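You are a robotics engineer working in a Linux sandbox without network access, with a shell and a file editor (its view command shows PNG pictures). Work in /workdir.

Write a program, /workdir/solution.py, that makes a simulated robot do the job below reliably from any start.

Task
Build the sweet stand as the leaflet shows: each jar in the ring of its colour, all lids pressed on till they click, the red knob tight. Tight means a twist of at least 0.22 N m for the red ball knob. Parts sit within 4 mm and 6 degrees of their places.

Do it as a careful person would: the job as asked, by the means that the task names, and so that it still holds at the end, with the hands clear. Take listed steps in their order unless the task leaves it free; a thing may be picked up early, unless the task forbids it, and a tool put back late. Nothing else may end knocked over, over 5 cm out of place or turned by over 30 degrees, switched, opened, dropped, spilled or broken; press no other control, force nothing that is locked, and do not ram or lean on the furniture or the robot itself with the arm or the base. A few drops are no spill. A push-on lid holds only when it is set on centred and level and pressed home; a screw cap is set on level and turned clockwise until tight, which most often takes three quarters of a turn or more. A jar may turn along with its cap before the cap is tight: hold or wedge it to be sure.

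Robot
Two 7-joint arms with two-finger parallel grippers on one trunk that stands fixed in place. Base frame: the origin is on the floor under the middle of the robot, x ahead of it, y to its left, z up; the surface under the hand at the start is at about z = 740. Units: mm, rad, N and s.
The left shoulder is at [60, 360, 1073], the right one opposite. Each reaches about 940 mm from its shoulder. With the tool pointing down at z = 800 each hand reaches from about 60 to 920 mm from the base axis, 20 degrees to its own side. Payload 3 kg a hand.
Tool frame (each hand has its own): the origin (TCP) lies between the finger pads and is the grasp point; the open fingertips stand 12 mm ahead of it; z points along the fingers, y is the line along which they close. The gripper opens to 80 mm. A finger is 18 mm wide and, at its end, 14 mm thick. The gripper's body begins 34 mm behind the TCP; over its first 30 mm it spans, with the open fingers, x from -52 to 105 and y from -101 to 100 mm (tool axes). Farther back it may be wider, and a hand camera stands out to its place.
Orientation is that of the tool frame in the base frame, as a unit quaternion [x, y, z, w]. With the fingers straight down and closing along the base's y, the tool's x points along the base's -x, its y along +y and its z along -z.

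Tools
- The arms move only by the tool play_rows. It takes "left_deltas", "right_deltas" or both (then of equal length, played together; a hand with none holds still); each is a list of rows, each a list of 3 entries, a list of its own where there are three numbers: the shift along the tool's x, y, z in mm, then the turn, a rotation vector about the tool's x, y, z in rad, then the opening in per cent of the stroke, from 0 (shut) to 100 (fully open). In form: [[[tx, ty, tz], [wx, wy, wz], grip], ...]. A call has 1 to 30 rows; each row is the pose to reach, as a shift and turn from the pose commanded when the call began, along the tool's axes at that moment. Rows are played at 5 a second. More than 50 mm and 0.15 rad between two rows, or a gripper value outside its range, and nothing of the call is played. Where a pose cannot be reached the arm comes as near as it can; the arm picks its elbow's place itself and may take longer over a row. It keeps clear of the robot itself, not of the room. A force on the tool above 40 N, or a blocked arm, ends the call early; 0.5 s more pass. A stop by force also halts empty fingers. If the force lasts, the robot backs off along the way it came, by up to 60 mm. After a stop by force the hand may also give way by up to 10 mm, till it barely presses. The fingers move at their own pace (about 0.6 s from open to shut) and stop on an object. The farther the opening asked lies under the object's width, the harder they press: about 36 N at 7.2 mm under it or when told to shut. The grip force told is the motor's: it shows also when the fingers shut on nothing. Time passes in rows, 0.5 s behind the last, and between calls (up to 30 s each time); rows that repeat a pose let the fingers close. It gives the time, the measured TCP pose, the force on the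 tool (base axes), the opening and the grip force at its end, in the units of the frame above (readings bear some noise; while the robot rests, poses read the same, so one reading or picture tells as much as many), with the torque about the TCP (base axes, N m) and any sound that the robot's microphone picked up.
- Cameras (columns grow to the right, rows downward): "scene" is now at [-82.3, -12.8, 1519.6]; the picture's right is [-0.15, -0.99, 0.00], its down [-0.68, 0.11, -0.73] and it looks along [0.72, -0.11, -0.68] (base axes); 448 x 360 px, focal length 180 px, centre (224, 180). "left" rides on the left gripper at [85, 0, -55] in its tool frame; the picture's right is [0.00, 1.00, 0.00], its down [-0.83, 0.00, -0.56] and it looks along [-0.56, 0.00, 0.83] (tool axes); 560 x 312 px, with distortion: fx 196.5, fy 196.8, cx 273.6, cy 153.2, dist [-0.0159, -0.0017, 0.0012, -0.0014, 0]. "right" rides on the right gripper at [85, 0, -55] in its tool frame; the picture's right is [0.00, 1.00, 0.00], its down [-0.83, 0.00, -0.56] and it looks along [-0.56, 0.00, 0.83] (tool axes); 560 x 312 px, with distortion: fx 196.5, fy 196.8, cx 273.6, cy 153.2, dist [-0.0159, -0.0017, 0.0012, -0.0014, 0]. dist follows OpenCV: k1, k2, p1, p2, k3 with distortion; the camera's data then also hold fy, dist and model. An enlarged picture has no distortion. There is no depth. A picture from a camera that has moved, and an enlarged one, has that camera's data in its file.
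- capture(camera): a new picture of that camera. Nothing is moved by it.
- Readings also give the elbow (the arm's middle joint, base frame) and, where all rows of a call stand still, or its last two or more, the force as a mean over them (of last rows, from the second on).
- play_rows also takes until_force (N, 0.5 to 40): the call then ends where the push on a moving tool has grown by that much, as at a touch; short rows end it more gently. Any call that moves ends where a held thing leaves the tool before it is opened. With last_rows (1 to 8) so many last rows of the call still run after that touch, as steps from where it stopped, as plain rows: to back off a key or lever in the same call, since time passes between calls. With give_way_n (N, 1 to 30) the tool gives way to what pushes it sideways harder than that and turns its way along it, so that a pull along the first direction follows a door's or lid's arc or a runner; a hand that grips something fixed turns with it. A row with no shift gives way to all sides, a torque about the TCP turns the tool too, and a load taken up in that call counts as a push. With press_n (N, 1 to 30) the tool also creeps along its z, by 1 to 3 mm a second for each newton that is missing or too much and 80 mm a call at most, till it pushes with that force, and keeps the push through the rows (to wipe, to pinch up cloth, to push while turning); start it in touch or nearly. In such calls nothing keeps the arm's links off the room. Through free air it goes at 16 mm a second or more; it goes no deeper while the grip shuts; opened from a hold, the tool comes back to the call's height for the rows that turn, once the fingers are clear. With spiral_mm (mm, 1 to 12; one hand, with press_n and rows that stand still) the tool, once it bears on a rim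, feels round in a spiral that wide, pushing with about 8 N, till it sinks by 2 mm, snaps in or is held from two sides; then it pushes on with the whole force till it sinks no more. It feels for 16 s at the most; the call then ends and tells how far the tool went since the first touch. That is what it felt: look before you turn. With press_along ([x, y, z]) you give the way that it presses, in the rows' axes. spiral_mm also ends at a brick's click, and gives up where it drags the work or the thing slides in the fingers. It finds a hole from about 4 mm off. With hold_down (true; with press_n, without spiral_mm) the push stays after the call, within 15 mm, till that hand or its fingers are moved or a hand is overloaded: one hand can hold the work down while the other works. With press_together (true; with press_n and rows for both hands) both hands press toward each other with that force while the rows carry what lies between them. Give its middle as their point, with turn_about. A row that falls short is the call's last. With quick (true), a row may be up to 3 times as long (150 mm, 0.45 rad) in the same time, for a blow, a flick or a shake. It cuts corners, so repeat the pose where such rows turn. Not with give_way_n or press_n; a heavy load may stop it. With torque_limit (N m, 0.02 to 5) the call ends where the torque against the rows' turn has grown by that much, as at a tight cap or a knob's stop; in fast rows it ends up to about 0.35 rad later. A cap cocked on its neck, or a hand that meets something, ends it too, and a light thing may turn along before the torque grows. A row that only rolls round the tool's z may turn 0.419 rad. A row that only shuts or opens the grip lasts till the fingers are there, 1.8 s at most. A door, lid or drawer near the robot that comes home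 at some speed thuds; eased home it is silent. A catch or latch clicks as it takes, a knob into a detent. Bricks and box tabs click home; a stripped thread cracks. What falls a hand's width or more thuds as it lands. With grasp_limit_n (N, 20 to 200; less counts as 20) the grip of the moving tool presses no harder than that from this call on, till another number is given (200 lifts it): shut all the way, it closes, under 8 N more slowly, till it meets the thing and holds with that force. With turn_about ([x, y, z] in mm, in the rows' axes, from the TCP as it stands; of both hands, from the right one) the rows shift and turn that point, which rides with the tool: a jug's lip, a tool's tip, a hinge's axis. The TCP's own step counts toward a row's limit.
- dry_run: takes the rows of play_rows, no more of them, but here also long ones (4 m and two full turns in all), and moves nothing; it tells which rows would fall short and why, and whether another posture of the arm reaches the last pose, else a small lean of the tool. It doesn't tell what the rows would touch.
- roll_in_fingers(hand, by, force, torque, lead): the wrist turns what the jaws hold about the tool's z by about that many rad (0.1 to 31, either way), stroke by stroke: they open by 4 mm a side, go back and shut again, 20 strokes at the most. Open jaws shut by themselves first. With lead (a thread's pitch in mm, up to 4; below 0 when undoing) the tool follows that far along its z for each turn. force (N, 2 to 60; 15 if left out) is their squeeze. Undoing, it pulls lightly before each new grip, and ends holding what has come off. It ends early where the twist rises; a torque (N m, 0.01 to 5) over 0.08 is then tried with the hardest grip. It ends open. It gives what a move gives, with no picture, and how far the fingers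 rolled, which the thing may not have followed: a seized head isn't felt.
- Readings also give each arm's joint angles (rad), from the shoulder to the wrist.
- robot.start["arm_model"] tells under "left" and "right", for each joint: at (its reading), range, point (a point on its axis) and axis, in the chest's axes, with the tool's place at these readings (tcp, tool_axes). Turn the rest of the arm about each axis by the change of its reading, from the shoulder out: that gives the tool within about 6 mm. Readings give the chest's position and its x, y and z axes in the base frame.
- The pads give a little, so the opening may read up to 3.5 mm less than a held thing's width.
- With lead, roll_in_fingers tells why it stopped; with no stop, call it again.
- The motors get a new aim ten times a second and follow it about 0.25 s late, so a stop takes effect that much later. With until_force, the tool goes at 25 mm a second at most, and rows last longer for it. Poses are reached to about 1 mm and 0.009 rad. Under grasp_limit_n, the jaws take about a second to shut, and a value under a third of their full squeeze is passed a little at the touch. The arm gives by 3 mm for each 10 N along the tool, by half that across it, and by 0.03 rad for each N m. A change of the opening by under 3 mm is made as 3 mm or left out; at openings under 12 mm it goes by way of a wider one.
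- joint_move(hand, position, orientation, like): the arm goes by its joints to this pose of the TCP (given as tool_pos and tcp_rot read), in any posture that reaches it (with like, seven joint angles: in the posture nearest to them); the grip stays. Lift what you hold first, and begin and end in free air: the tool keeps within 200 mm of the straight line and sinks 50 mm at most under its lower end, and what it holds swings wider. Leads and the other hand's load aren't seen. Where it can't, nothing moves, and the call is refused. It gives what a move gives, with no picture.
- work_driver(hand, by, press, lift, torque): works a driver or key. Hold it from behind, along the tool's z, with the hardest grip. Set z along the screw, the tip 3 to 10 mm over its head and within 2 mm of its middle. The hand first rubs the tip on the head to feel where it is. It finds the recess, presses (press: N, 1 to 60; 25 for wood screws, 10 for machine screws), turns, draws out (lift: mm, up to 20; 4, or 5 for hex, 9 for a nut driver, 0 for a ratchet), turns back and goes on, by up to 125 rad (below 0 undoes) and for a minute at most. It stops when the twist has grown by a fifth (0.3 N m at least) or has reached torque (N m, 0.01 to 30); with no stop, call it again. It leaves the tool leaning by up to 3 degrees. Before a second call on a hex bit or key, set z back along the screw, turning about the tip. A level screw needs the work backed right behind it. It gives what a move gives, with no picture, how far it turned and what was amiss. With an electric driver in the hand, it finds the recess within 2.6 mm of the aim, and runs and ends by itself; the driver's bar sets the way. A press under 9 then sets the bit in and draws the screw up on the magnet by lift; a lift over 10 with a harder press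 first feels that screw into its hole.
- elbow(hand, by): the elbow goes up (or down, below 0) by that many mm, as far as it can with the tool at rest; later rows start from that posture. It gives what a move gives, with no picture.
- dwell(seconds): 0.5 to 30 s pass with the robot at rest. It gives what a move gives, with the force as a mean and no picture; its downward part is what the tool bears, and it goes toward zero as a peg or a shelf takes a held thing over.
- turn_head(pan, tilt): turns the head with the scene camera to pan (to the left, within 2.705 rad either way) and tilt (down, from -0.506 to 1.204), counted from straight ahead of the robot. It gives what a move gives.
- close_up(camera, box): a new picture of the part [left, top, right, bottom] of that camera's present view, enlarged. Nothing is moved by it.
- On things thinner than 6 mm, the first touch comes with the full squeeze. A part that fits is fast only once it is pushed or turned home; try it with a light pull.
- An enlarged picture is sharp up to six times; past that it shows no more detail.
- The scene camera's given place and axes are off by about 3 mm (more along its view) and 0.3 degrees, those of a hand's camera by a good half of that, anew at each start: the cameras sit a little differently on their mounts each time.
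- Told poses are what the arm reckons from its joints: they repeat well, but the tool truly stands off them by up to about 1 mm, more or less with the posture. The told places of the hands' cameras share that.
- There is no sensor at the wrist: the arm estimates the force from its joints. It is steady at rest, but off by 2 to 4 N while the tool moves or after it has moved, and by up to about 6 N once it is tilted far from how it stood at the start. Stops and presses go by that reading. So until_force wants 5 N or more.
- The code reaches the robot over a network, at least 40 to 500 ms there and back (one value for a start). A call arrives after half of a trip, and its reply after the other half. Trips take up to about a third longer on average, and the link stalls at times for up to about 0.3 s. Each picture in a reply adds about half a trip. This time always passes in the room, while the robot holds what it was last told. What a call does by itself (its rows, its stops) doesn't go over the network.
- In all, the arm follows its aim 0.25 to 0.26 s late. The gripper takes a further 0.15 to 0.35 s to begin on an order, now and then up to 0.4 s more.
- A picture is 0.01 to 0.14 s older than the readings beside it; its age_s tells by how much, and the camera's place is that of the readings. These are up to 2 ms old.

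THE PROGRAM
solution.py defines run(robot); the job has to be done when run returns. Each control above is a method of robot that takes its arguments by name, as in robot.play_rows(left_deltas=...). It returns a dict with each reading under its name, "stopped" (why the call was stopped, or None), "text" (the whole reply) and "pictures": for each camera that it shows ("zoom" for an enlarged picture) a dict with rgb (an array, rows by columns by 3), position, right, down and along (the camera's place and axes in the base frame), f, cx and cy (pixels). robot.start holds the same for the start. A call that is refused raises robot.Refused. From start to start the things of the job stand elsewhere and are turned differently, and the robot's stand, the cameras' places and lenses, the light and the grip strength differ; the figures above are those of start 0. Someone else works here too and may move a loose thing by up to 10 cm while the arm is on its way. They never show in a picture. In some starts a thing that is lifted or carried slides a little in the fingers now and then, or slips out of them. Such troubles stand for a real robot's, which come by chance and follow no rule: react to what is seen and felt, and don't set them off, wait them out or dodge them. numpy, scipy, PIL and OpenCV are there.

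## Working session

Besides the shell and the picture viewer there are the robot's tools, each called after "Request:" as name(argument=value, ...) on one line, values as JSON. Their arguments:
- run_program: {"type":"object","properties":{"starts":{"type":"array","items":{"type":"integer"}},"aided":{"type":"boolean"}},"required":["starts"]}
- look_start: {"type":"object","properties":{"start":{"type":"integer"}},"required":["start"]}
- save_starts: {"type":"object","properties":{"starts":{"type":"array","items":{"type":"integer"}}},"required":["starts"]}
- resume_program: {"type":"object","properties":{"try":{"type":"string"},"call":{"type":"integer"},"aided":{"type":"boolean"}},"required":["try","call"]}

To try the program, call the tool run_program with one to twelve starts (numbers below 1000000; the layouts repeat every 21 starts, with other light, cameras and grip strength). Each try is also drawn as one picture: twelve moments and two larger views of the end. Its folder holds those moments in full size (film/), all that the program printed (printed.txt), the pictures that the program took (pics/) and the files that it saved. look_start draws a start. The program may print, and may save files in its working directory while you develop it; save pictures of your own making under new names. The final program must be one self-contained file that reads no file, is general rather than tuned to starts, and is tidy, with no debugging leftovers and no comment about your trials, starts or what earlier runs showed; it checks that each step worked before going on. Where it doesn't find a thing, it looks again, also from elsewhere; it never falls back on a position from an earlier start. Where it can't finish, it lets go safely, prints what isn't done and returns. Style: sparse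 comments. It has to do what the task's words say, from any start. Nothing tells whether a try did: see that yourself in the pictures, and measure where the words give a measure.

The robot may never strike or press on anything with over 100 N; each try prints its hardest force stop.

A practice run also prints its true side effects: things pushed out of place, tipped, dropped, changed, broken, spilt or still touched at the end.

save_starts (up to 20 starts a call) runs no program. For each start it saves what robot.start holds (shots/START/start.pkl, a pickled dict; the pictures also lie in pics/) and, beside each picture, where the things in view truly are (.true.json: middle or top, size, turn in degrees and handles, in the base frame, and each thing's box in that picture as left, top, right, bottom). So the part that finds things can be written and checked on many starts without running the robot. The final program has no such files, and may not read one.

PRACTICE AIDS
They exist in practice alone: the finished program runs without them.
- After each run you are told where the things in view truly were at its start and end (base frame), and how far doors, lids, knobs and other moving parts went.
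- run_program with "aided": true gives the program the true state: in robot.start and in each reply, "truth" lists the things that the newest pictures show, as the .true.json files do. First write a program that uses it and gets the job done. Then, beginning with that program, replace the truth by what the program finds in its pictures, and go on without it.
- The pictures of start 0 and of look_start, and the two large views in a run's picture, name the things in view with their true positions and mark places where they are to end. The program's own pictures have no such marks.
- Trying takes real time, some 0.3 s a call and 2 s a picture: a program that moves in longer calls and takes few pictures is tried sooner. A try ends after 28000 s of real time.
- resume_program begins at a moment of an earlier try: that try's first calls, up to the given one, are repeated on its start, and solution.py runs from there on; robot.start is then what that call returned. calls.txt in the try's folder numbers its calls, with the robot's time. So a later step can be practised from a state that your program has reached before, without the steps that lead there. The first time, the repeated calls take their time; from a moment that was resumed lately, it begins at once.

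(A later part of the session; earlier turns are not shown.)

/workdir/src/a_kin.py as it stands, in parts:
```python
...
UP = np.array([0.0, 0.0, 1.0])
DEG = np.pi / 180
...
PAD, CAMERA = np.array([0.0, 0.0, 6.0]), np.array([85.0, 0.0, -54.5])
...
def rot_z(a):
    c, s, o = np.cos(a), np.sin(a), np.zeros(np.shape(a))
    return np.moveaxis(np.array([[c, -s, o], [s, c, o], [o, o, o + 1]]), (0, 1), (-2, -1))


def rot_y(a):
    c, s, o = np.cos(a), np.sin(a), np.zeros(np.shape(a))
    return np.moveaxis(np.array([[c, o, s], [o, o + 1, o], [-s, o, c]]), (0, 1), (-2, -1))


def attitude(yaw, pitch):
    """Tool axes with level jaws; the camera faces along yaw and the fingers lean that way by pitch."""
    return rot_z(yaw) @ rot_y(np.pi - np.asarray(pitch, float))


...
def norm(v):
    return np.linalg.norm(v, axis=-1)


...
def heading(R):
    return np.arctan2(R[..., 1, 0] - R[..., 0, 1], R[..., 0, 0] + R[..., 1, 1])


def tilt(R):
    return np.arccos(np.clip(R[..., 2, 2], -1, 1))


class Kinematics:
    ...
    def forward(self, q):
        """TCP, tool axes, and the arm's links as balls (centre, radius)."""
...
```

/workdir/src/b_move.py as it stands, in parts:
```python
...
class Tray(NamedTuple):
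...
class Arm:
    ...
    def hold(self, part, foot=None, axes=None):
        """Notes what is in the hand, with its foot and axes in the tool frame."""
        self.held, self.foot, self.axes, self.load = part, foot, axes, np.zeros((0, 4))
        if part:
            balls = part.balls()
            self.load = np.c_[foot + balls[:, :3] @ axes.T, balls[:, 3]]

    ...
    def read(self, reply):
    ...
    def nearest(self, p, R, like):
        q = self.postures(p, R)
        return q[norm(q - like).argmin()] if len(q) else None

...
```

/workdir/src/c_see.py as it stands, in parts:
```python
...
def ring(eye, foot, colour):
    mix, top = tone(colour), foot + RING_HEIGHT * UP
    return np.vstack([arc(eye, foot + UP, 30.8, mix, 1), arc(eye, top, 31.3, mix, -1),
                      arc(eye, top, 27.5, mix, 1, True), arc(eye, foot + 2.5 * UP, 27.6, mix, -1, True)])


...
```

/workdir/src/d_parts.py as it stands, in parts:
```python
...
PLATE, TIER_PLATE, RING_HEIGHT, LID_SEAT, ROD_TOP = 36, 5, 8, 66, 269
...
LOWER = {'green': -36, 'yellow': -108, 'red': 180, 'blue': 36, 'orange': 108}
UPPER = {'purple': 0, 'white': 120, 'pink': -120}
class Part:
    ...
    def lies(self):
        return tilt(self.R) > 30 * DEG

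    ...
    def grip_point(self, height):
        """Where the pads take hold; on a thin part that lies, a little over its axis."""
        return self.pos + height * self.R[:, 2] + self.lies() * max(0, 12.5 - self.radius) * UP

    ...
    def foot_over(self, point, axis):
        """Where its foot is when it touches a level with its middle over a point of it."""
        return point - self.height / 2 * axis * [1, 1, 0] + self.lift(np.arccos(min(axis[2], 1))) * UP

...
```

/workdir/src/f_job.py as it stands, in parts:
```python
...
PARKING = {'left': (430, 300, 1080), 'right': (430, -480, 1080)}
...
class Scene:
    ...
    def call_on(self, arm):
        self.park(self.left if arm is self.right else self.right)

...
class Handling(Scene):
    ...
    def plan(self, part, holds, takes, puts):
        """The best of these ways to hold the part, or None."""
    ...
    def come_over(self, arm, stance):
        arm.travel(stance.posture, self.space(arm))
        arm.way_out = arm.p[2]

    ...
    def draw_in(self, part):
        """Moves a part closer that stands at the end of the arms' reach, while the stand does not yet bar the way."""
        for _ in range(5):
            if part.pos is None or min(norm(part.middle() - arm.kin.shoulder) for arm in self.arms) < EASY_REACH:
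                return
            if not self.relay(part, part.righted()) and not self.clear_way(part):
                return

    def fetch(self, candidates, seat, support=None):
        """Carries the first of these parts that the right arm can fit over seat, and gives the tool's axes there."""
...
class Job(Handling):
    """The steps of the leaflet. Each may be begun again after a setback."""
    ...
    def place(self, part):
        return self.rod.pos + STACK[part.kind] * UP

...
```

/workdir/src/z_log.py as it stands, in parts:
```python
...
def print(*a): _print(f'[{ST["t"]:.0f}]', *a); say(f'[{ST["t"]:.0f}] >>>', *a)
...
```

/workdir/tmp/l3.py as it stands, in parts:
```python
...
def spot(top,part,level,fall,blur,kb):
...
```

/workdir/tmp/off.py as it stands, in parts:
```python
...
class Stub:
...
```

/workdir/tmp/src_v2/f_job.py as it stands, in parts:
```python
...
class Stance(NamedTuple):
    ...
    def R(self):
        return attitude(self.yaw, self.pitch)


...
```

Request:
run_program(starts=[53,54,55,56,57,58,59,60,61,62], aided=true)

```text
start 53: the program ran to its end; ended at 40 s after 27 calls; force stops 0; side effects: none; picture: runs/024_start53/film.png
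truly, at the start (base frame, mm): sweet stand base middle [728.0, -202.0, 874.0], turned -97.0 degrees; red sweet jar middle [804.0, 141.0, 781.0], turned 36.0 degrees; yellow sweet jar middle [602.0, 67.0, 781.0], turned 28.0 degrees; green sweet jar middle [715.0, -4.0, 781.0], turned 15.0 degrees; blue sweet jar middle [595.0, 219.0, 781.0], turned 15.0 degrees; orange sweet jar middle [605.0, -9.0, 781.0], turned 91.0 degrees; pink sweet jar middle [712.0, 72.0, 781.0], turned -172.0 degrees; purple sweet jar middle [599.0, 143.0, 781.0], turned -110.0 degrees; white sweet jar middle [705.0, 224.0, 781.0], turned 178.0 degrees; long spacer sleeve middle [815.0, 228.0, 806.0], turned 2.0 degrees; short spacer sleeve middle [822.0, 76.0, 774.0], turned 2.0 degrees; upper tier middle [780.0, -567.0, 764.0], turned -91.0 degrees; jar lid middle [590.0, -398.0, 758.0], turned -70.0 degrees; jar lid middle [680.0, -394.0, 758.0], turned -1.0 degrees; jar lid middle [760.0, -395.0, 758.0], turned -1.0 degrees; jar lid middle [840.0, -396.0, 758.0], turned -1.0 degrees
truly, at the end (base frame, mm): sweet stand base middle [728.0, -202.0, 874.0], turned -97.0 degrees; red sweet jar middle [804.0, 141.0, 781.0], turned 36.0 degrees; yellow sweet jar middle [602.0, 67.0, 781.0], turned 28.0 degrees; green sweet jar middle [715.0, -4.0, 781.0], turned 15.0 degrees; blue sweet jar middle [595.0, 219.0, 781.0], turned 15.0 degrees; orange sweet jar middle [605.0, -9.0, 781.0], turned 91.0 degrees; pink sweet jar middle [712.0, 72.0, 781.0], turned -172.0 degrees; purple sweet jar middle [599.0, 143.0, 781.0], turned -110.0 degrees; white sweet jar middle [705.0, 224.0, 781.0], turned 178.0 degrees; long spacer sleeve middle [815.0, 228.0, 806.0], turned 2.0 degrees; short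 spacer sleeve middle [822.0, 76.0, 774.0], turned 2.0 degrees; upper tier middle [780.0, -567.0, 764.0], turned -91.0 degrees; jar lid middle [590.0, -398.0, 758.0], turned -70.0 degrees; jar lid middle [680.0, -394.0, 758.0], turned -1.0 degrees; jar lid middle [760.0, -395.0, 758.0], turned -1.0 degrees; jar lid middle [840.0, -396.0, 758.0], turned -1.0 degrees
[40] astray [] pics 11
[40] [(4.3, 'white jar'), (3.8, 'red jar'), (3.7, 'green jar')] 16
[40] cpu 6

start 54: the program ran to its end; ended at 38 s after 26 calls; force stops 0; side effects: none; picture: runs/024_start54/film.png
truly, at the start (base frame, mm): sweet stand base middle [743.0, -209.0, 874.0], turned -86.0 degrees; red sweet jar middle [839.0, 140.0, 781.0], turned 131.0 degrees; yellow sweet jar middle [605.0, 62.0, 781.0], turned 26.0 degrees; green sweet jar middle [715.0, -14.0, 781.0], turned 13.0 degrees; blue sweet jar middle [605.0, 214.0, 781.0], turned 12.0 degrees; orange sweet jar middle [605.0, -14.0, 781.0], turned 89.0 degrees; pink sweet jar middle [715.0, 62.0, 781.0], turned -175.0 degrees; purple sweet jar middle [605.0, 138.0, 781.0], turned -112.0 degrees; white sweet jar middle [754.0, 161.0, 781.0], turned -69.0 degrees; long spacer sleeve middle [825.0, 214.0, 806.0], turned 0.0 degrees; short spacer sleeve middle [683.0, 127.0, 774.0], turned -79.0 degrees; upper tier middle [759.0, -579.0, 764.0], turned -96.0 degrees; jar lid middle [596.0, -390.0, 758.0], turned -6.0 degrees; jar lid middle [564.0, -187.0, 754.0], turned -56.0 degrees; jar lid middle [755.0, -407.0, 758.0], turned -6.0 degrees; jar lid middle [835.0, -416.0, 758.0], turned -6.0 degrees
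truly, at the end (base frame, mm): sweet stand base middle [743.0, -209.0, 874.0], turned -86.0 degrees; red sweet jar middle [839.0, 140.0, 781.0], turned 131.0 degrees; yellow sweet jar middle [605.0, 62.0, 781.0], turned 26.0 degrees; green sweet jar middle [715.0, -14.0, 781.0], turned 13.0 degrees; blue sweet jar middle [605.0, 214.0, 781.0], turned 12.0 degrees; orange sweet jar middle [605.0, -14.0, 781.0], turned 89.0 degrees; pink sweet jar middle [715.0, 62.0, 781.0], turned -175.0 degrees; purple sweet jar middle [605.0, 138.0, 781.0], turned -112.0 degrees; white sweet jar middle [754.0, 161.0, 781.0], turned -69.0 degrees; long spacer sleeve middle [825.0, 214.0, 806.0], turned 0.0 degrees; short spacer sleeve middle [683.0, 127.0, 774.0], turned -79.0 degrees; upper tier middle [759.0, -579.0, 764.0], turned -96.0 degrees; jar lid middle [596.0, -390.0, 758.0], turned -6.0 degrees; jar lid middle [564.0, -187.0, 754.0], turned -56.0 degrees; jar lid middle [755.0, -407.0, 758.0], turned -6.0 degrees; jar lid middle [835.0, -416.0, 758.0], turned -6.0 degrees
[38] astray [] pics 11
[38] [(3.2, 'lid'), (2.8, 'upper tier'), (2.3, 'lid')] 16
[38] cpu 6

start 55: the program ran to its end; ended at 41 s after 26 calls; force stops 0; side effects: none; picture: runs/024_start55/film.png
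truly, at the start (base frame, mm): sweet stand base middle [714.0, -204.0, 874.0], turned -92.0 degrees; red sweet jar middle [700.0, 122.0, 781.0], turned -27.0 degrees; yellow sweet jar middle [605.0, 62.0, 781.0], turned 26.0 degrees; green sweet jar middle [715.0, -14.0, 781.0], turned 13.0 degrees; blue sweet jar middle [605.0, 214.0, 781.0], turned 12.0 degrees; orange sweet jar middle [605.0, -14.0, 781.0], turned 89.0 degrees; pink sweet jar middle [800.0, 133.0, 781.0], turned 51.0 degrees; purple sweet jar middle [605.0, 138.0, 781.0], turned -112.0 degrees; white sweet jar middle [715.0, 214.0, 781.0], turned 176.0 degrees; long spacer sleeve middle [825.0, 214.0, 806.0], turned 0.0 degrees; short spacer sleeve middle [798.0, 267.0, 770.0], turned 177.0 degrees; upper tier middle [754.0, -562.0, 764.0], turned -93.0 degrees; jar lid middle [543.0, -277.0, 754.0], turned 102.0 degrees; jar lid middle [543.0, -195.0, 754.0], turned -36.0 degrees; jar lid middle [741.0, -390.0, 758.0], turned -3.0 degrees; jar lid middle [810.0, -435.0, 758.0], turned 0.0 degrees
truly, at the end (base frame, mm): sweet stand base middle [714.0, -204.0, 874.0], turned -92.0 degrees; red sweet jar middle [700.0, 122.0, 781.0], turned -27.0 degrees; yellow sweet jar middle [605.0, 62.0, 781.0], turned 26.0 degrees; green sweet jar middle [715.0, -14.0, 781.0], turned 13.0 degrees; blue sweet jar middle [605.0, 214.0, 781.0], turned 12.0 degrees; orange sweet jar middle [605.0, -14.0, 781.0], turned 89.0 degrees; pink sweet jar middle [800.0, 133.0, 781.0], turned 51.0 degrees; purple sweet jar middle [605.0, 138.0, 781.0], turned -112.0 degrees; white sweet jar middle [715.0, 214.0, 781.0], turned 176.0 degrees; long spacer sleeve middle [825.0, 214.0, 806.0], turned 0.0 degrees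; short spacer sleeve middle [798.0, 267.0, 770.0], turned 177.0 degrees; upper tier middle [754.0, -562.0, 764.0], turned -93.0 degrees; jar lid middle [543.0, -277.0, 754.0], turned 102.0 degrees; jar lid middle [543.0, -195.0, 754.0], turned -36.0 degrees; jar lid middle [741.0, -390.0, 758.0], turned -3.0 degrees; jar lid middle [810.0, -435.0, 758.0], turned 0.0 degrees
[41] astray [] pics 11
[41] [(2.4, 'pink jar'), (1.6, 'green jar'), (1.5, 'lid')] 16
[41] cpu 6

start 56: the program ran to its end; ended at 46 s after 26 calls; force stops 0; side effects: none; picture: runs/024_start56/film.png
truly, at the start (base frame, mm): sweet stand base middle [725.0, -195.0, 874.0], turned -88.0 degrees; red sweet jar middle [721.0, 139.0, 781.0], turned 103.0 degrees; yellow sweet jar middle [606.0, 71.0, 781.0], turned 22.0 degrees; green sweet jar middle [710.0, -13.0, 781.0], turned 9.0 degrees; blue sweet jar middle [617.0, 223.0, 781.0], turned 8.0 degrees; orange sweet jar middle [601.0, -5.0, 781.0], turned 84.0 degrees; pink sweet jar middle [716.0, 63.0, 781.0], turned -179.0 degrees; purple sweet jar middle [612.0, 147.0, 781.0], turned -116.0 degrees; white sweet jar middle [727.0, 215.0, 781.0], turned 171.0 degrees; long spacer sleeve middle [836.0, 207.0, 806.0], turned -4.0 degrees; short spacer sleeve middle [842.0, 120.0, 774.0], turned 140.0 degrees; upper tier middle [758.0, -566.0, 764.0], turned -90.0 degrees; jar lid middle [554.0, -244.0, 754.0], turned -42.0 degrees; jar lid middle [655.0, -395.0, 758.0], turned 0.0 degrees; jar lid middle [721.0, -386.0, 758.0], turned 85.0 degrees; jar lid middle [815.0, -394.0, 758.0], turned 0.0 degrees
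truly, at the end (base frame, mm): sweet stand base middle [725.0, -195.0, 874.0], turned -88.0 degrees; red sweet jar middle [721.0, 139.0, 781.0], turned 103.0 degrees; yellow sweet jar middle [606.0, 71.0, 781.0], turned 22.0 degrees; green sweet jar middle [710.0, -13.0, 781.0], turned 9.0 degrees; blue sweet jar middle [617.0, 223.0, 781.0], turned 8.0 degrees; orange sweet jar middle [601.0, -5.0, 781.0], turned 84.0 degrees; pink sweet jar middle [716.0, 63.0, 781.0], turned -179.0 degrees; purple sweet jar middle [612.0, 147.0, 781.0], turned -116.0 degrees; white sweet jar middle [727.0, 215.0, 781.0], turned 171.0 degrees; long spacer sleeve middle [836.0, 207.0, 806.0], turned -4.0 degrees; short spacer sleeve middle [842.0, 120.0, 774.0], turned 140.0 degrees; upper tier middle [758.0, -566.0, 764.0], turned -90.0 degrees; jar lid middle [554.0, -244.0, 754.0], turned -42.0 degrees; jar lid middle [655.0, -395.0, 758.0], turned 0.0 degrees; jar lid middle [721.0, -386.0, 758.0], turned 85.0 degrees; jar lid middle [815.0, -394.0, 758.0], turned 0.0 degrees
[45] astray [] pics 11
[45] [(4.6, 'white jar'), (3.4, 'pink jar'), (3.0, 'lid')] 16
[45] cpu 6

start 57: the program ran to its end; ended at 39 s after 26 calls; force stops 0; side effects: none; picture: runs/024_start57/film.png
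truly, at the start (base frame, mm): sweet stand base middle [785.0, -189.0, 874.0], turned -91.0 degrees; red sweet jar middle [779.0, 145.0, 781.0], turned 108.0 degrees; yellow sweet jar middle [670.0, 67.0, 781.0], turned 27.0 degrees; green sweet jar middle [781.0, -7.0, 781.0], turned 14.0 degrees; blue sweet jar middle [668.0, 219.0, 781.0], turned 13.0 degrees; orange sweet jar middle [671.0, -9.0, 781.0], turned 89.0 degrees; pink sweet jar middle [780.0, 69.0, 781.0], turned -174.0 degrees; purple sweet jar middle [669.0, 143.0, 781.0], turned -111.0 degrees; white sweet jar middle [778.0, 221.0, 781.0], turned 176.0 degrees; long spacer sleeve middle [888.0, 222.0, 806.0], turned 1.0 degrees; short spacer sleeve middle [875.0, 87.0, 774.0], turned -92.0 degrees; upper tier middle [809.0, -574.0, 764.0], turned -94.0 degrees; jar lid middle [640.0, -390.0, 758.0], turned -4.0 degrees; jar lid middle [720.0, -396.0, 758.0], turned -4.0 degrees; jar lid middle [802.0, -415.0, 758.0], turned -151.0 degrees; jar lid middle [886.0, -438.0, 758.0], turned 175.0 degrees
truly, at the end (base frame, mm): sweet stand base middle [785.0, -189.0, 874.0], turned -91.0 degrees; red sweet jar middle [779.0, 145.0, 781.0], turned 108.0 degrees; yellow sweet jar middle [670.0, 67.0, 781.0], turned 27.0 degrees; green sweet jar middle [781.0, -7.0, 781.0], turned 14.0 degrees; blue sweet jar middle [668.0, 219.0, 781.0], turned 13.0 degrees; orange sweet jar middle [671.0, -9.0, 781.0], turned 89.0 degrees; pink sweet jar middle [780.0, 69.0, 781.0], turned -174.0 degrees; purple sweet jar middle [669.0, 143.0, 781.0], turned -111.0 degrees; white sweet jar middle [778.0, 221.0, 781.0], turned 176.0 degrees; long spacer sleeve middle [888.0, 222.0, 806.0], turned 1.0 degrees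; short spacer sleeve middle [875.0, 87.0, 774.0], turned -92.0 degrees; upper tier middle [809.0, -574.0, 764.0], turned -94.0 degrees; jar lid middle [640.0, -390.0, 758.0], turned -4.0 degrees; jar lid middle [720.0, -396.0, 758.0], turned -4.0 degrees; jar lid middle [802.0, -415.0, 758.0], turned -151.0 degrees; jar lid middle [886.0, -438.0, 758.0], turned 175.0 degrees
[38] astray [] pics 11
[38] [(1.5, 'white jar'), (1.0, 'short sleeve'), (1.0, 'pink jar')] 16
[38] cpu 6

start 58: the program ran to its end; ended at 43 s after 26 calls; force stops 0; side effects: none; picture: runs/024_start58/film.png
truly, at the start (base frame, mm): sweet stand base middle [732.0, -215.0, 874.0], turned -90.0 degrees; red sweet jar middle [724.0, 138.0, 781.0], turned 105.0 degrees; yellow sweet jar middle [611.0, 67.0, 781.0], turned 24.0 degrees; green sweet jar middle [824.0, -4.0, 781.0], turned 102.0 degrees; blue sweet jar middle [617.0, 218.0, 781.0], turned 10.0 degrees; orange sweet jar middle [609.0, -9.0, 781.0], turned 86.0 degrees; pink sweet jar middle [738.0, 54.0, 781.0], turned 157.0 degrees; purple sweet jar middle [614.0, 142.0, 781.0], turned -114.0 degrees; white sweet jar middle [727.0, 214.0, 781.0], turned 173.0 degrees; long spacer sleeve middle [837.0, 210.0, 806.0], turned -2.0 degrees; short spacer sleeve middle [801.0, 109.0, 774.0], turned 73.0 degrees; upper tier middle [777.0, -557.0, 764.0], turned -90.0 degrees; jar lid middle [545.0, -239.0, 754.0], turned 13.0 degrees; jar lid middle [675.0, -386.0, 758.0], turned 0.0 degrees; jar lid middle [755.0, -386.0, 758.0], turned 0.0 degrees; jar lid middle [823.0, -375.0, 758.0], turned 89.0 degrees
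truly, at the end (base frame, mm): sweet stand base middle [732.0, -215.0, 874.0], turned -90.0 degrees; red sweet jar middle [724.0, 138.0, 781.0], turned 105.0 degrees; yellow sweet jar middle [611.0, 67.0, 781.0], turned 24.0 degrees; green sweet jar middle [824.0, -4.0, 781.0], turned 102.0 degrees; blue sweet jar middle [617.0, 218.0, 781.0], turned 10.0 degrees; orange sweet jar middle [609.0, -9.0, 781.0], turned 86.0 degrees; pink sweet jar middle [738.0, 54.0, 781.0], turned 157.0 degrees; purple sweet jar middle [614.0, 142.0, 781.0], turned -114.0 degrees; white sweet jar middle [727.0, 214.0, 781.0], turned 173.0 degrees; long spacer sleeve middle [837.0, 210.0, 806.0], turned -2.0 degrees; short spacer sleeve middle [801.0, 109.0, 774.0], turned 73.0 degrees; upper tier middle [777.0, -557.0, 764.0], turned -90.0 degrees; jar lid middle [545.0, -239.0, 754.0], turned 13.0 degrees; jar lid middle [675.0, -386.0, 758.0], turned 0.0 degrees; jar lid middle [755.0, -386.0, 758.0], turned 0.0 degrees; jar lid middle [823.0, -375.0, 758.0], turned 89.0 degrees
[43] astray [] pics 11
[43] [(2.0, 'yellow jar'), (1.7, 'purple jar'), (1.4, 'orange jar')] 16
[43] cpu 6

start 59: the program ran to its end; ended at 40 s after 26 calls; force stops 0; side effects: none; picture: runs/024_start59/film.png
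truly, at the start (base frame, mm): sweet stand base middle [784.0, -207.0, 874.0], turned -89.0 degrees; red sweet jar middle [717.0, 146.0, 781.0], turned 110.0 degrees; yellow sweet jar middle [611.0, 65.0, 781.0], turned 29.0 degrees; green sweet jar middle [724.0, -6.0, 781.0], turned 15.0 degrees; blue sweet jar middle [705.0, 231.0, 781.0], turned -64.0 degrees; orange sweet jar middle [614.0, -11.0, 781.0], turned 91.0 degrees; pink sweet jar middle [721.0, 70.0, 781.0], turned -172.0 degrees; purple sweet jar middle [629.0, 184.0, 781.0], turned 94.0 degrees; white sweet jar middle [836.0, 141.0, 781.0], turned -58.0 degrees; long spacer sleeve middle [824.0, 227.0, 806.0], turned 3.0 degrees; short spacer sleeve middle [827.0, 42.0, 774.0], turned -117.0 degrees; upper tier middle [770.0, -559.0, 764.0], turned -93.0 degrees; jar lid middle [610.0, -195.0, 754.0], turned -5.0 degrees; jar lid middle [676.0, -384.0, 758.0], turned -3.0 degrees; jar lid middle [755.0, -387.0, 758.0], turned -3.0 degrees; jar lid middle [835.0, -412.0, 758.0], turned -33.0 degrees
truly, at the end (base frame, mm): sweet stand base middle [784.0, -207.0, 874.0], turned -89.0 degrees; red sweet jar middle [717.0, 146.0, 781.0], turned 110.0 degrees; yellow sweet jar middle [611.0, 65.0, 781.0], turned 29.0 degrees; green sweet jar middle [724.0, -6.0, 781.0], turned 15.0 degrees; blue sweet jar middle [705.0, 231.0, 781.0], turned -64.0 degrees; orange sweet jar middle [614.0, -11.0, 781.0], turned 91.0 degrees; pink sweet jar middle [721.0, 70.0, 781.0], turned -172.0 degrees; purple sweet jar middle [629.0, 184.0, 781.0], turned 94.0 degrees; white sweet jar middle [836.0, 141.0, 781.0], turned -58.0 degrees; long spacer sleeve middle [824.0, 227.0, 806.0], turned 3.0 degrees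; short spacer sleeve middle [827.0, 42.0, 774.0], turned -117.0 degrees; upper tier middle [770.0, -559.0, 764.0], turned -93.0 degrees; jar lid middle [610.0, -195.0, 754.0], turned -5.0 degrees; jar lid middle [676.0, -384.0, 758.0], turned -3.0 degrees; jar lid middle [755.0, -387.0, 758.0], turned -3.0 degrees; jar lid middle [835.0, -412.0, 758.0], turned -33.0 degrees
[40] astray [] pics 11
[40] [(2.6, 'red jar'), (2.1, 'upper tier'), (2.1, 'lid')] 16
[40] cpu 5

start 60: the program ran to its end; ended at 36 s after 26 calls; force stops 0; side effects: none; picture: runs/024_start60/film.png
truly, at the start (base frame, mm): sweet stand base middle [758.0, -164.0, 874.0], turned -89.0 degrees; red sweet jar middle [715.0, 188.0, 781.0], turned 108.0 degrees; yellow sweet jar middle [605.0, 112.0, 781.0], turned 26.0 degrees; green sweet jar middle [715.0, 36.0, 781.0], turned 13.0 degrees; blue sweet jar middle [605.0, 264.0, 781.0], turned 12.0 degrees; orange sweet jar middle [550.0, -224.0, 777.0], turned -79.0 degrees; pink sweet jar middle [715.0, 112.0, 781.0], turned -175.0 degrees; purple sweet jar middle [605.0, 188.0, 781.0], turned -112.0 degrees; white sweet jar middle [715.0, 264.0, 781.0], turned 176.0 degrees; long spacer sleeve middle [825.0, 264.0, 806.0], turned 0.0 degrees; short spacer sleeve middle [810.0, 184.0, 774.0], turned 68.0 degrees; upper tier middle [760.0, -508.0, 764.0], turned -90.0 degrees; jar lid middle [577.0, -337.0, 758.0], turned 0.0 degrees; jar lid middle [657.0, -337.0, 758.0], turned 0.0 degrees; jar lid middle [737.0, -337.0, 758.0], turned 0.0 degrees; jar lid middle [817.0, -336.0, 758.0], turned 0.0 degrees
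truly, at the end (base frame, mm): sweet stand base middle [758.0, -164.0, 874.0], turned -89.0 degrees; red sweet jar middle [715.0, 188.0, 781.0], turned 108.0 degrees; yellow sweet jar middle [605.0, 112.0, 781.0], turned 26.0 degrees; green sweet jar middle [715.0, 36.0, 781.0], turned 13.0 degrees; blue sweet jar middle [605.0, 264.0, 781.0], turned 12.0 degrees; orange sweet jar middle [550.0, -224.0, 777.0], turned -79.0 degrees; pink sweet jar middle [715.0, 112.0, 781.0], turned -175.0 degrees; purple sweet jar middle [605.0, 188.0, 781.0], turned -112.0 degrees; white sweet jar middle [715.0, 264.0, 781.0], turned 176.0 degrees; long spacer sleeve middle [825.0, 264.0, 806.0], turned 0.0 degrees; short spacer sleeve middle [810.0, 184.0, 774.0], turned 68.0 degrees; upper tier middle [760.0, -508.0, 764.0], turned -90.0 degrees; jar lid middle [577.0, -337.0, 758.0], turned 0.0 degrees; jar lid middle [657.0, -337.0, 758.0], turned 0.0 degrees; jar lid middle [737.0, -337.0, 758.0], turned 0.0 degrees; jar lid middle [817.0, -336.0, 758.0], turned 0.0 degrees
[36] astray [] pics 11
[36] [(2.9, 'green jar'), (2.6, 'upper tier'), (2.6, 'red jar')] 16
[36] cpu 6

start 61: the program ran to its end; ended at 49 s after 26 calls; force stops 0; side effects: none; picture: runs/024_start61/film.png
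truly, at the start (base frame, mm): sweet stand base middle [773.0, -209.0, 874.0], turned -92.0 degrees; red sweet jar middle [776.0, 137.0, 781.0], turned 102.0 degrees; yellow sweet jar middle [659.0, 72.0, 781.0], turned 20.0 degrees; green sweet jar middle [761.0, -14.0, 781.0], turned 7.0 degrees; blue sweet jar middle [674.0, 224.0, 781.0], turned 7.0 degrees; orange sweet jar middle [652.0, -3.0, 781.0], turned 83.0 degrees; pink sweet jar middle [769.0, 62.0, 781.0], turned 180.0 degrees; purple sweet jar middle [667.0, 148.0, 781.0], turned -118.0 degrees; white sweet jar middle [783.0, 213.0, 781.0], turned 170.0 degrees; long spacer sleeve middle [893.0, 202.0, 806.0], turned -6.0 degrees; short spacer sleeve middle [833.0, 20.0, 774.0], turned -92.0 degrees; upper tier middle [809.0, -575.0, 764.0], turned -91.0 degrees; jar lid middle [602.0, -305.0, 754.0], turned 91.0 degrees; jar lid middle [709.0, -402.0, 758.0], turned -1.0 degrees; jar lid middle [789.0, -403.0, 758.0], turned -1.0 degrees; jar lid middle [869.0, -405.0, 758.0], turned -1.0 degrees
truly, at the end (base frame, mm): sweet stand base middle [773.0, -209.0, 874.0], turned -92.0 degrees; red sweet jar middle [776.0, 137.0, 781.0], turned 102.0 degrees; yellow sweet jar middle [659.0, 72.0, 781.0], turned 20.0 degrees; green sweet jar middle [761.0, -14.0, 781.0], turned 7.0 degrees; blue sweet jar middle [674.0, 224.0, 781.0], turned 7.0 degrees; orange sweet jar middle [652.0, -3.0, 781.0], turned 83.0 degrees; pink sweet jar middle [769.0, 62.0, 781.0], turned 180.0 degrees; purple sweet jar middle [667.0, 148.0, 781.0], turned -118.0 degrees; white sweet jar middle [783.0, 213.0, 781.0], turned 170.0 degrees; long spacer sleeve middle [893.0, 202.0, 806.0], turned -6.0 degrees; short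 spacer sleeve middle [833.0, 20.0, 774.0], turned -92.0 degrees; upper tier middle [809.0, -575.0, 764.0], turned -91.0 degrees; jar lid middle [602.0, -305.0, 754.0], turned 91.0 degrees; jar lid middle [709.0, -402.0, 758.0], turned -1.0 degrees; jar lid middle [789.0, -403.0, 758.0], turned -1.0 degrees; jar lid middle [869.0, -405.0, 758.0], turned -1.0 degrees
[49] astray [] pics 11
[49] [(1.3, 'lid'), (1.1, 'upper tier'), (1.0, 'yellow jar')] 16
[49] cpu 6

start 62: the program ran to its end; ended at 41 s after 26 calls; force stops 0; side effects: none; picture: runs/024_start62/film.png
truly, at the start (base frame, mm): sweet stand base middle [786.0, -209.0, 874.0], turned -92.0 degrees; red sweet jar middle [783.0, 147.0, 781.0], turned 10.0 degrees; yellow sweet jar middle [656.0, 69.0, 781.0], turned 26.0 degrees; green sweet jar middle [766.0, -7.0, 781.0], turned 13.0 degrees; blue sweet jar middle [637.0, 174.0, 781.0], turned 76.0 degrees; orange sweet jar middle [656.0, -7.0, 781.0], turned 88.0 degrees; pink sweet jar middle [766.0, 69.0, 781.0], turned -175.0 degrees; purple sweet jar middle [870.0, 156.0, 781.0], turned -146.0 degrees; white sweet jar middle [767.0, 221.0, 781.0], turned 175.0 degrees; long spacer sleeve middle [876.0, 221.0, 806.0], turned 0.0 degrees; short spacer sleeve middle [696.0, 156.0, 774.0], turned 155.0 degrees; upper tier middle [822.0, -569.0, 764.0], turned -88.0 degrees; jar lid middle [634.0, -404.0, 758.0], turned 2.0 degrees; jar lid middle [621.0, -287.0, 754.0], turned 164.0 degrees; jar lid middle [798.0, -430.0, 758.0], turned 54.0 degrees; jar lid middle [880.0, -415.0, 758.0], turned 32.0 degrees
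truly, at the end (base frame, mm): sweet stand base middle [786.0, -209.0, 874.0], turned -92.0 degrees; red sweet jar middle [783.0, 147.0, 781.0], turned 10.0 degrees; yellow sweet jar middle [656.0, 69.0, 781.0], turned 26.0 degrees; green sweet jar middle [766.0, -7.0, 781.0], turned 13.0 degrees; blue sweet jar middle [637.0, 174.0, 781.0], turned 76.0 degrees; orange sweet jar middle [656.0, -7.0, 781.0], turned 88.0 degrees; pink sweet jar middle [766.0, 69.0, 781.0], turned -175.0 degrees; purple sweet jar middle [870.0, 156.0, 781.0], turned -146.0 degrees; white sweet jar middle [767.0, 221.0, 781.0], turned 175.0 degrees; long spacer sleeve middle [876.0, 221.0, 806.0], turned 0.0 degrees; short spacer sleeve middle [696.0, 156.0, 774.0], turned 155.0 degrees; upper tier middle [822.0, -569.0, 764.0], turned -88.0 degrees; jar lid middle [634.0, -404.0, 758.0], turned 2.0 degrees; jar lid middle [621.0, -287.0, 754.0], turned 164.0 degrees; jar lid middle [798.0, -430.0, 758.0], turned 54.0 degrees; jar lid middle [880.0, -415.0, 758.0], turned 32.0 degrees
[40] astray [] pics 11
[40] [(2.7, 'green jar'), (2.5, 'white jar'), (2.0, 'red jar')] 16
[40] cpu 6
```

```bash
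cd /workdir; export OPENBLAS_NUM_THREADS=1; cat > tmp/pl.py <<'E'
"""planning only, whole job, from surveyed states"""
exec(open('/workdir/tmp/off.py').read())
def yp(R): return round(np.arctan2(-R[2, 0], -R[2, 2]) / DEG), round(np.arctan2(-R[0, 1], R[1, 1]) / DEG)
def load(n,routes=True):
    f=glob.glob(f'/workdir/runs/02[34]_start{42+n}/state.pkl')[0]; S=pickle.load(open(f,'rb'))
    job=Job(Stub(n)); job.trace=[]
    for i,p in enumerate(job.parts): p.pos,p.R=S['parts'][i]
    job.base.on_stand=job.rod.on_stand=True; job.trays=[Tray(*t) for t in S['trays']]; job.obstacles=S['obstacles']
    def setq(arm,q): arm.q=np.array(q); arm.p,arm.R=arm.kin.forward(q)[:2]
    for arm in job.arms:
        arm.swing=lambda q,arm=arm:setq(arm,q)
        if not routes: arm.route=lambda goal,space,arm=arm:[arm.q,goal]
        setq(arm,arm.nearest(np.array(PARKING[arm.side]),attitude(0.,0.),arm.q)); arm.parked=True
    def take(arm,part,plan):
        job.call_on(arm); arm.opening=plan.grasp.opening; job.come_over(arm,plan.take)
        axis = plan.take.R.T @ part.R[:, 2]
        axes = Rotation.align_vectors([axis * [1, 0, 1]], [axis])[0].as_matrix() @ plan.take.R.T @ part.R
        foot=PAD+plan.take.R.T@(part.pos-part.grip_point(plan.height))*[1,0,1]
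        arm.hold(part,foot,axes); arm.opening=plan.grasp.width; part.on_stand=False
        job.trace.append(f'{arm.side[0]} {part.name} {yp(plan.take.R)}>{yp(plan.put.R)} c{plan.cost:.1f}'); job.last=plan
        try: job.come_over(arm,plan.put)
        except Trouble: arm.hold(None); raise
    def set_down(arm,spot,R):
        p=arm.held; R=R@arm.axes; t=tilt(R)/DEG; az=np.arctan2(R[1,2],R[0,2]); arm.hold(None); arm.opening+=10
        t=min((0,*p.kind.rests),key=lambda r:abs(r-t)) if t>60 else 0
        p.R=rot_z(az)@rot_y(t*DEG) if t else rot_z(heading(R)); p.pos=p.foot_over(spot,p.R[:,2]); p.on_stand=False
        job.trace[-1]+=f' @{spot[:2].astype(int).tolist()}'+(f' t{t} az{az/DEG:.0f}' if t else '')
    job.take,job.set_down,job.search=take,set_down,lambda p:None
    return job
def steps(job):
    lower,upper=([job.jars[c] for c in r] for r in (LOWER,UPPER))
    return [('jar',j) for j in lower[:3]]+[('draw',job.knob)]+[('jar',j) for j in lower[3:]]+[('lid',j) for j in lower]+[('rod',p) for p in (job.long,job.tier,job.short,job.knob)]+[('jar',j) for j in upper]+[('lid',j) for j in upper]
def goal(job,what,p):
    if what=='jar': return [p],(job.base if p.colour in LOWER else job.tier).ring(p.colour),None
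    if what=='rod': return [p],job.place(p),None
    lids=sorted([l for l in job.lids if not l.fitted],key=lambda l:-norm(l.pos-job.right.kin.shoulder))
    return [l for l in lids if l.lies() and l.misses<2] or lids,p.pos+LID_SEAT*UP,p
def do(job,what,p,tries=4):
    if what=='draw': return job.draw_in(p)
    for k in range(tries):
        c,seat,sup=goal(job,what,p)
        try: job.fetch(c,seat,sup)
        except Trouble as e: job.trace.append(f'!! {e}'); continue
        q=job.right.held; job.right.hold(None); job.right.opening+=10; q.pos,q.R,q.on_stand,q.fitted=seat,job.base.R,True,True
        return True
    job.trace.append(f'FAILED {what} {p.name}')
if sys.argv[0].endswith('pl.py'):
    for n in map(int,sys.argv[1:]):
        job=load(n); t0=time.time()
        for what,p in steps(job): do(job,what,p)
        print(n,f'{time.time()-t0:.0f}s',[t for t in job.trace if '@' in t or ' c' not in t or float(t.split(' c')[-1].split()[0])>2],flush=True)
E
(python3 tmp/pl.py 0 2 4 6 8 10 12 14 16 18 20 > tmp/o1.txt 2>&1 &  python3 tmp/pl.py 1 3 5 7 9 11 13 15 17 19 > tmp/o2.txt 2>&1; wait) ; cat tmp/o1.txt tmp/o2.txt
```

```text
Still running in the background as job /tmp/bash_jobs.1000/47700049cedd (pid 2509).
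```

```bash
cd /workdir; cat tmp/o1.txt tmp/o2.txt
```

```text
0 109s ['l long sleeve (0, -5)>(0, -35) c0.0 @[600, -60]', 'l short sleeve (0, -20)>(0, -35) c0.5 @[600, -60]', 'l knob (20, -60)>(20, -40) c0.4 @[600, -60]', 'r purple jar (5, 85)>(5, 20) c2.7', 'l white jar (0, -10)>(0, -35) c0.0 @[600, -60]']
2 72s ['l red jar (0, -55)>(0, -25) c0.1 @[700, 20]', 'l long sleeve (0, -5)>(0, -25) c0.1 @[640, 20]', 'l knob (20, -65)>(20, 35) c0.2 @[640, 20]']
4 106s ['l green jar (0, -50)>(0, -40) c0.0 @[620, -60]', 'r blue jar (35, 70)>(35, -60) c3.4', 'l long sleeve (0, -5)>(0, -40) c0.0 @[620, -60]', 'l short sleeve (10, -15)>(10, -40) c0.6 @[620, -60]', 'l knob (20, -45)>(20, -35) c0.6 @[620, -60]', 'r purple jar (10, 105)>(10, 20) c3.4', 'l white jar (0, -10)>(0, -40) c0.0 @[620, -60]']
6 90s ['l long sleeve (0, -10)>(0, -30) c0.0 @[620, 20]', 'l short sleeve (10, -20)>(10, -30) c0.6 @[620, 20]', 'l knob (10, 15)>(10, 30) c0.2 @[620, 20]']
8 122s ['l pink jar (0, -25)>(0, -75) c0.0 @[700, 80]', 'r knob (-40, -145)>(-40, -160) c3.6 @[660, -80]', 'l long sleeve (20, -10)>(20, -30) c0.1 @[640, 20]', 'l short sleeve (30, -15)>(30, -10) c0.7 @[640, 20]', '!! no free way for the right arm', '!! no free way for the right arm', 'l white jar (0, -5)>(0, -35) c0.0 @[660, -80]']
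10 94s ['l long sleeve (0, -10)>(0, -30) c0.0 @[620, 0]', 'l short sleeve (0, -35)>(0, -20) c0.6 @[620, 0]', 'l knob (30, -65)>(30, -30) c0.2 @[620, 20]', 'l purple jar (0, -20)>(0, -30) c0.0 @[620, 20]', 'l white jar (0, -15)>(0, -30) c0.0 @[620, 20]']
12 65s ['l red jar (10, -50)>(10, -40) c0.0 @[600, -100]', 'l long sleeve (0, -10)>(0, -30) c0.0 @[620, 0]', 'r short sleeve (0, 160)>(0, 5) c2.1', 'l knob (10, 5)>(10, 40) c0.2 @[620, 20]']
14 86s ['l long sleeve (0, -10)>(0, -30) c0.2 @[620, 20]', 'l short sleeve (10, -20)>(10, 30) c0.6 @[620, 20]', 'l knob (30, -65)>(30, 25) c0.3 @[620, 20]']
16 76s ['l long sleeve (0, -10)>(0, -30) c0.2 @[620, 20]', 'l short sleeve (0, -5)>(0, -35) c0.5 @[620, 20]', 'l knob (10, -140)>(10, -30) c1.4 @[640, 20]']
18 93s ['r blue jar (35, 115)>(35, -65) c2.3', 'l long sleeve (0, -10)>(0, -35) c0.0 @[600, -60]', 'l short sleeve (0, -10)>(0, -35) c0.5 @[600, -60]', 'l knob (20, 10)>(20, -40) c0.1 @[600, -60]', 'r purple jar (10, 85)>(10, 20) c3.0', 'l white jar (0, -10)>(0, -35) c0.0 @[600, -60]']
Traceback (most recent call last):
  File "/workdir/tmp/pl.py", line 50, in <module>
    for what,p in steps(job): do(job,what,p)
                              ~~^^^^^^^^^^^^
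  File "/workdir/tmp/pl.py", line 39, in do
    if what=='draw': return job.draw_in(p)
                            ~~~~~~~~~~~^^^
  File "/workdir/src/f_job.py", line 522, in draw_in
    if not self.relay(part, part.righted()) and not self.clear_way(part):
           ~~~~~~~~~~^^^^^^^^^^^^^^^^^^^^^^
  File "/workdir/src/f_job.py", line 472, in relay
    self.take(arm, part, plans[arm])
    ~~~~~~~~~^^^^^^^^^^^^^^^^^^^^^^^
  File "/workdir/tmp/pl.py", line 21, in take
    try: job.come_over(arm,plan.put)
         ~~~~~~~~~~~~~^^^^^^^^^^^^^^
  File "/workdir/src/f_job.py", line 297, in come_over
    arm.travel(stance.posture, self.space(arm))
    ~~~~~~~~~~^^^^^^^^^^^^^^^^^^^^^^^^^^^^^^^^^
  File "/workdir/src/b_move.py", line 259, in travel
    path = self.route(goal, space)
  File "/workdir/src/b_move.py", line 256, in route
    raise Trouble(f'no free way for the {self.side} arm')
Trouble: no free way for the right arm
1 95s ['l long sleeve (0, -10)>(0, -30) c0.0 @[620, 20]', 'l short sleeve (10, -15)>(10, -30) c0.6 @[620, 20]', 'l knob (30, -55)>(30, 25) c0.2 @[620, 20]']
3 90s ['l long sleeve (0, 0)>(0, -30) c0.2 @[620, 20]', 'l short sleeve (0, -10)>(0, -25) c0.5 @[620, 20]', 'l knob (20, -70)>(20, 20) c0.2 @[620, 20]']
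5 106s ['l red jar (0, -10)>(0, -20) c0.0 @[700, 60]', 'l blue jar (0, -50)>(0, -20) c0.0 @[700, 60]', 'l long sleeve (0, -10)>(0, -40) c0.0 @[600, -40]', 'l short sleeve (0, -55)>(0, -35) c0.5 @[600, -40]', 'l knob (20, -50)>(20, -40) c0.3 @[600, -40]', 'r purple jar (10, 95)>(10, 135) c2.4', 'l white jar (0, -15)>(0, -25) c0.0 @[620, 60]']
7 67s ['l long sleeve (0, -5)>(0, -30) c0.0 @[620, 0]', 'r short sleeve (20, 15)>(20, 15) c2.1', 'l knob (0, -80)>(0, 45) c0.0 @[620, 0]']
9 105s ['l blue jar (0, -55)>(0, -35) c0.0 @[620, -40]', 'l long sleeve (0, 0)>(0, -35) c0.0 @[620, -40]', 'l short sleeve (10, 0)>(10, -35) c0.6 @[620, -40]', 'l knob (0, -75)>(0, -35) c0.0 @[620, -40]', 'l purple jar (0, -20)>(0, -35) c0.0 @[620, -40]', 'l white jar (0, -5)>(0, -35) c0.0 @[620, -40]']
11 84s ['l red jar (0, -50)>(0, -40) c0.0 @[600, -100]', 'l long sleeve (0, -15)>(0, -30) c0.0 @[620, 20]', 'l short sleeve (10, -40)>(10, 40) c0.6 @[620, 20]', 'l knob (20, -65)>(20, 35) c0.2 @[620, 20]']
13 78s ['l long sleeve (0, -10)>(0, -30) c0.0 @[620, 0]', 'l short sleeve (0, -20)>(0, -30) c0.6 @[620, 0]', 'l knob (20, -35)>(20, -45) c0.1 @[620, 20]']
15 95s ['l long sleeve (20, -10)>(20, -30) c0.1 @[680, 20]', 'l short sleeve (30, -20)>(30, 25) c0.8 @[680, 20]', 'l knob (-20, 105)>(-20, -95) c0.6 @[680, 20]', 'l white jar (0, -10)>(0, -30) c0.0 @[680, 20]']
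17 94s ['l long sleeve (0, -15)>(0, -30) c0.0 @[620, 0]', 'l short sleeve (20, -50)>(20, -30) c0.6 @[620, 0]', 'l knob (-30, 135)>(-30, 5) c0.9 @[620, 0]', 'r purple jar (10, 90)>(10, 20) c3.1', 'l white jar (10, -15)>(10, -30) c0.0 @[620, 0]']
19 90s ['l long sleeve (20, -10)>(20, -30) c0.1 @[680, 20]', 'l short sleeve (20, -5)>(20, -35) c1.1 @[680, 20]', 'l knob (30, 0)>(30, 25) c0.5 @[680, 20]', 'l white jar (0, -10)>(0, -30) c0.0 @[680, 20]']
```

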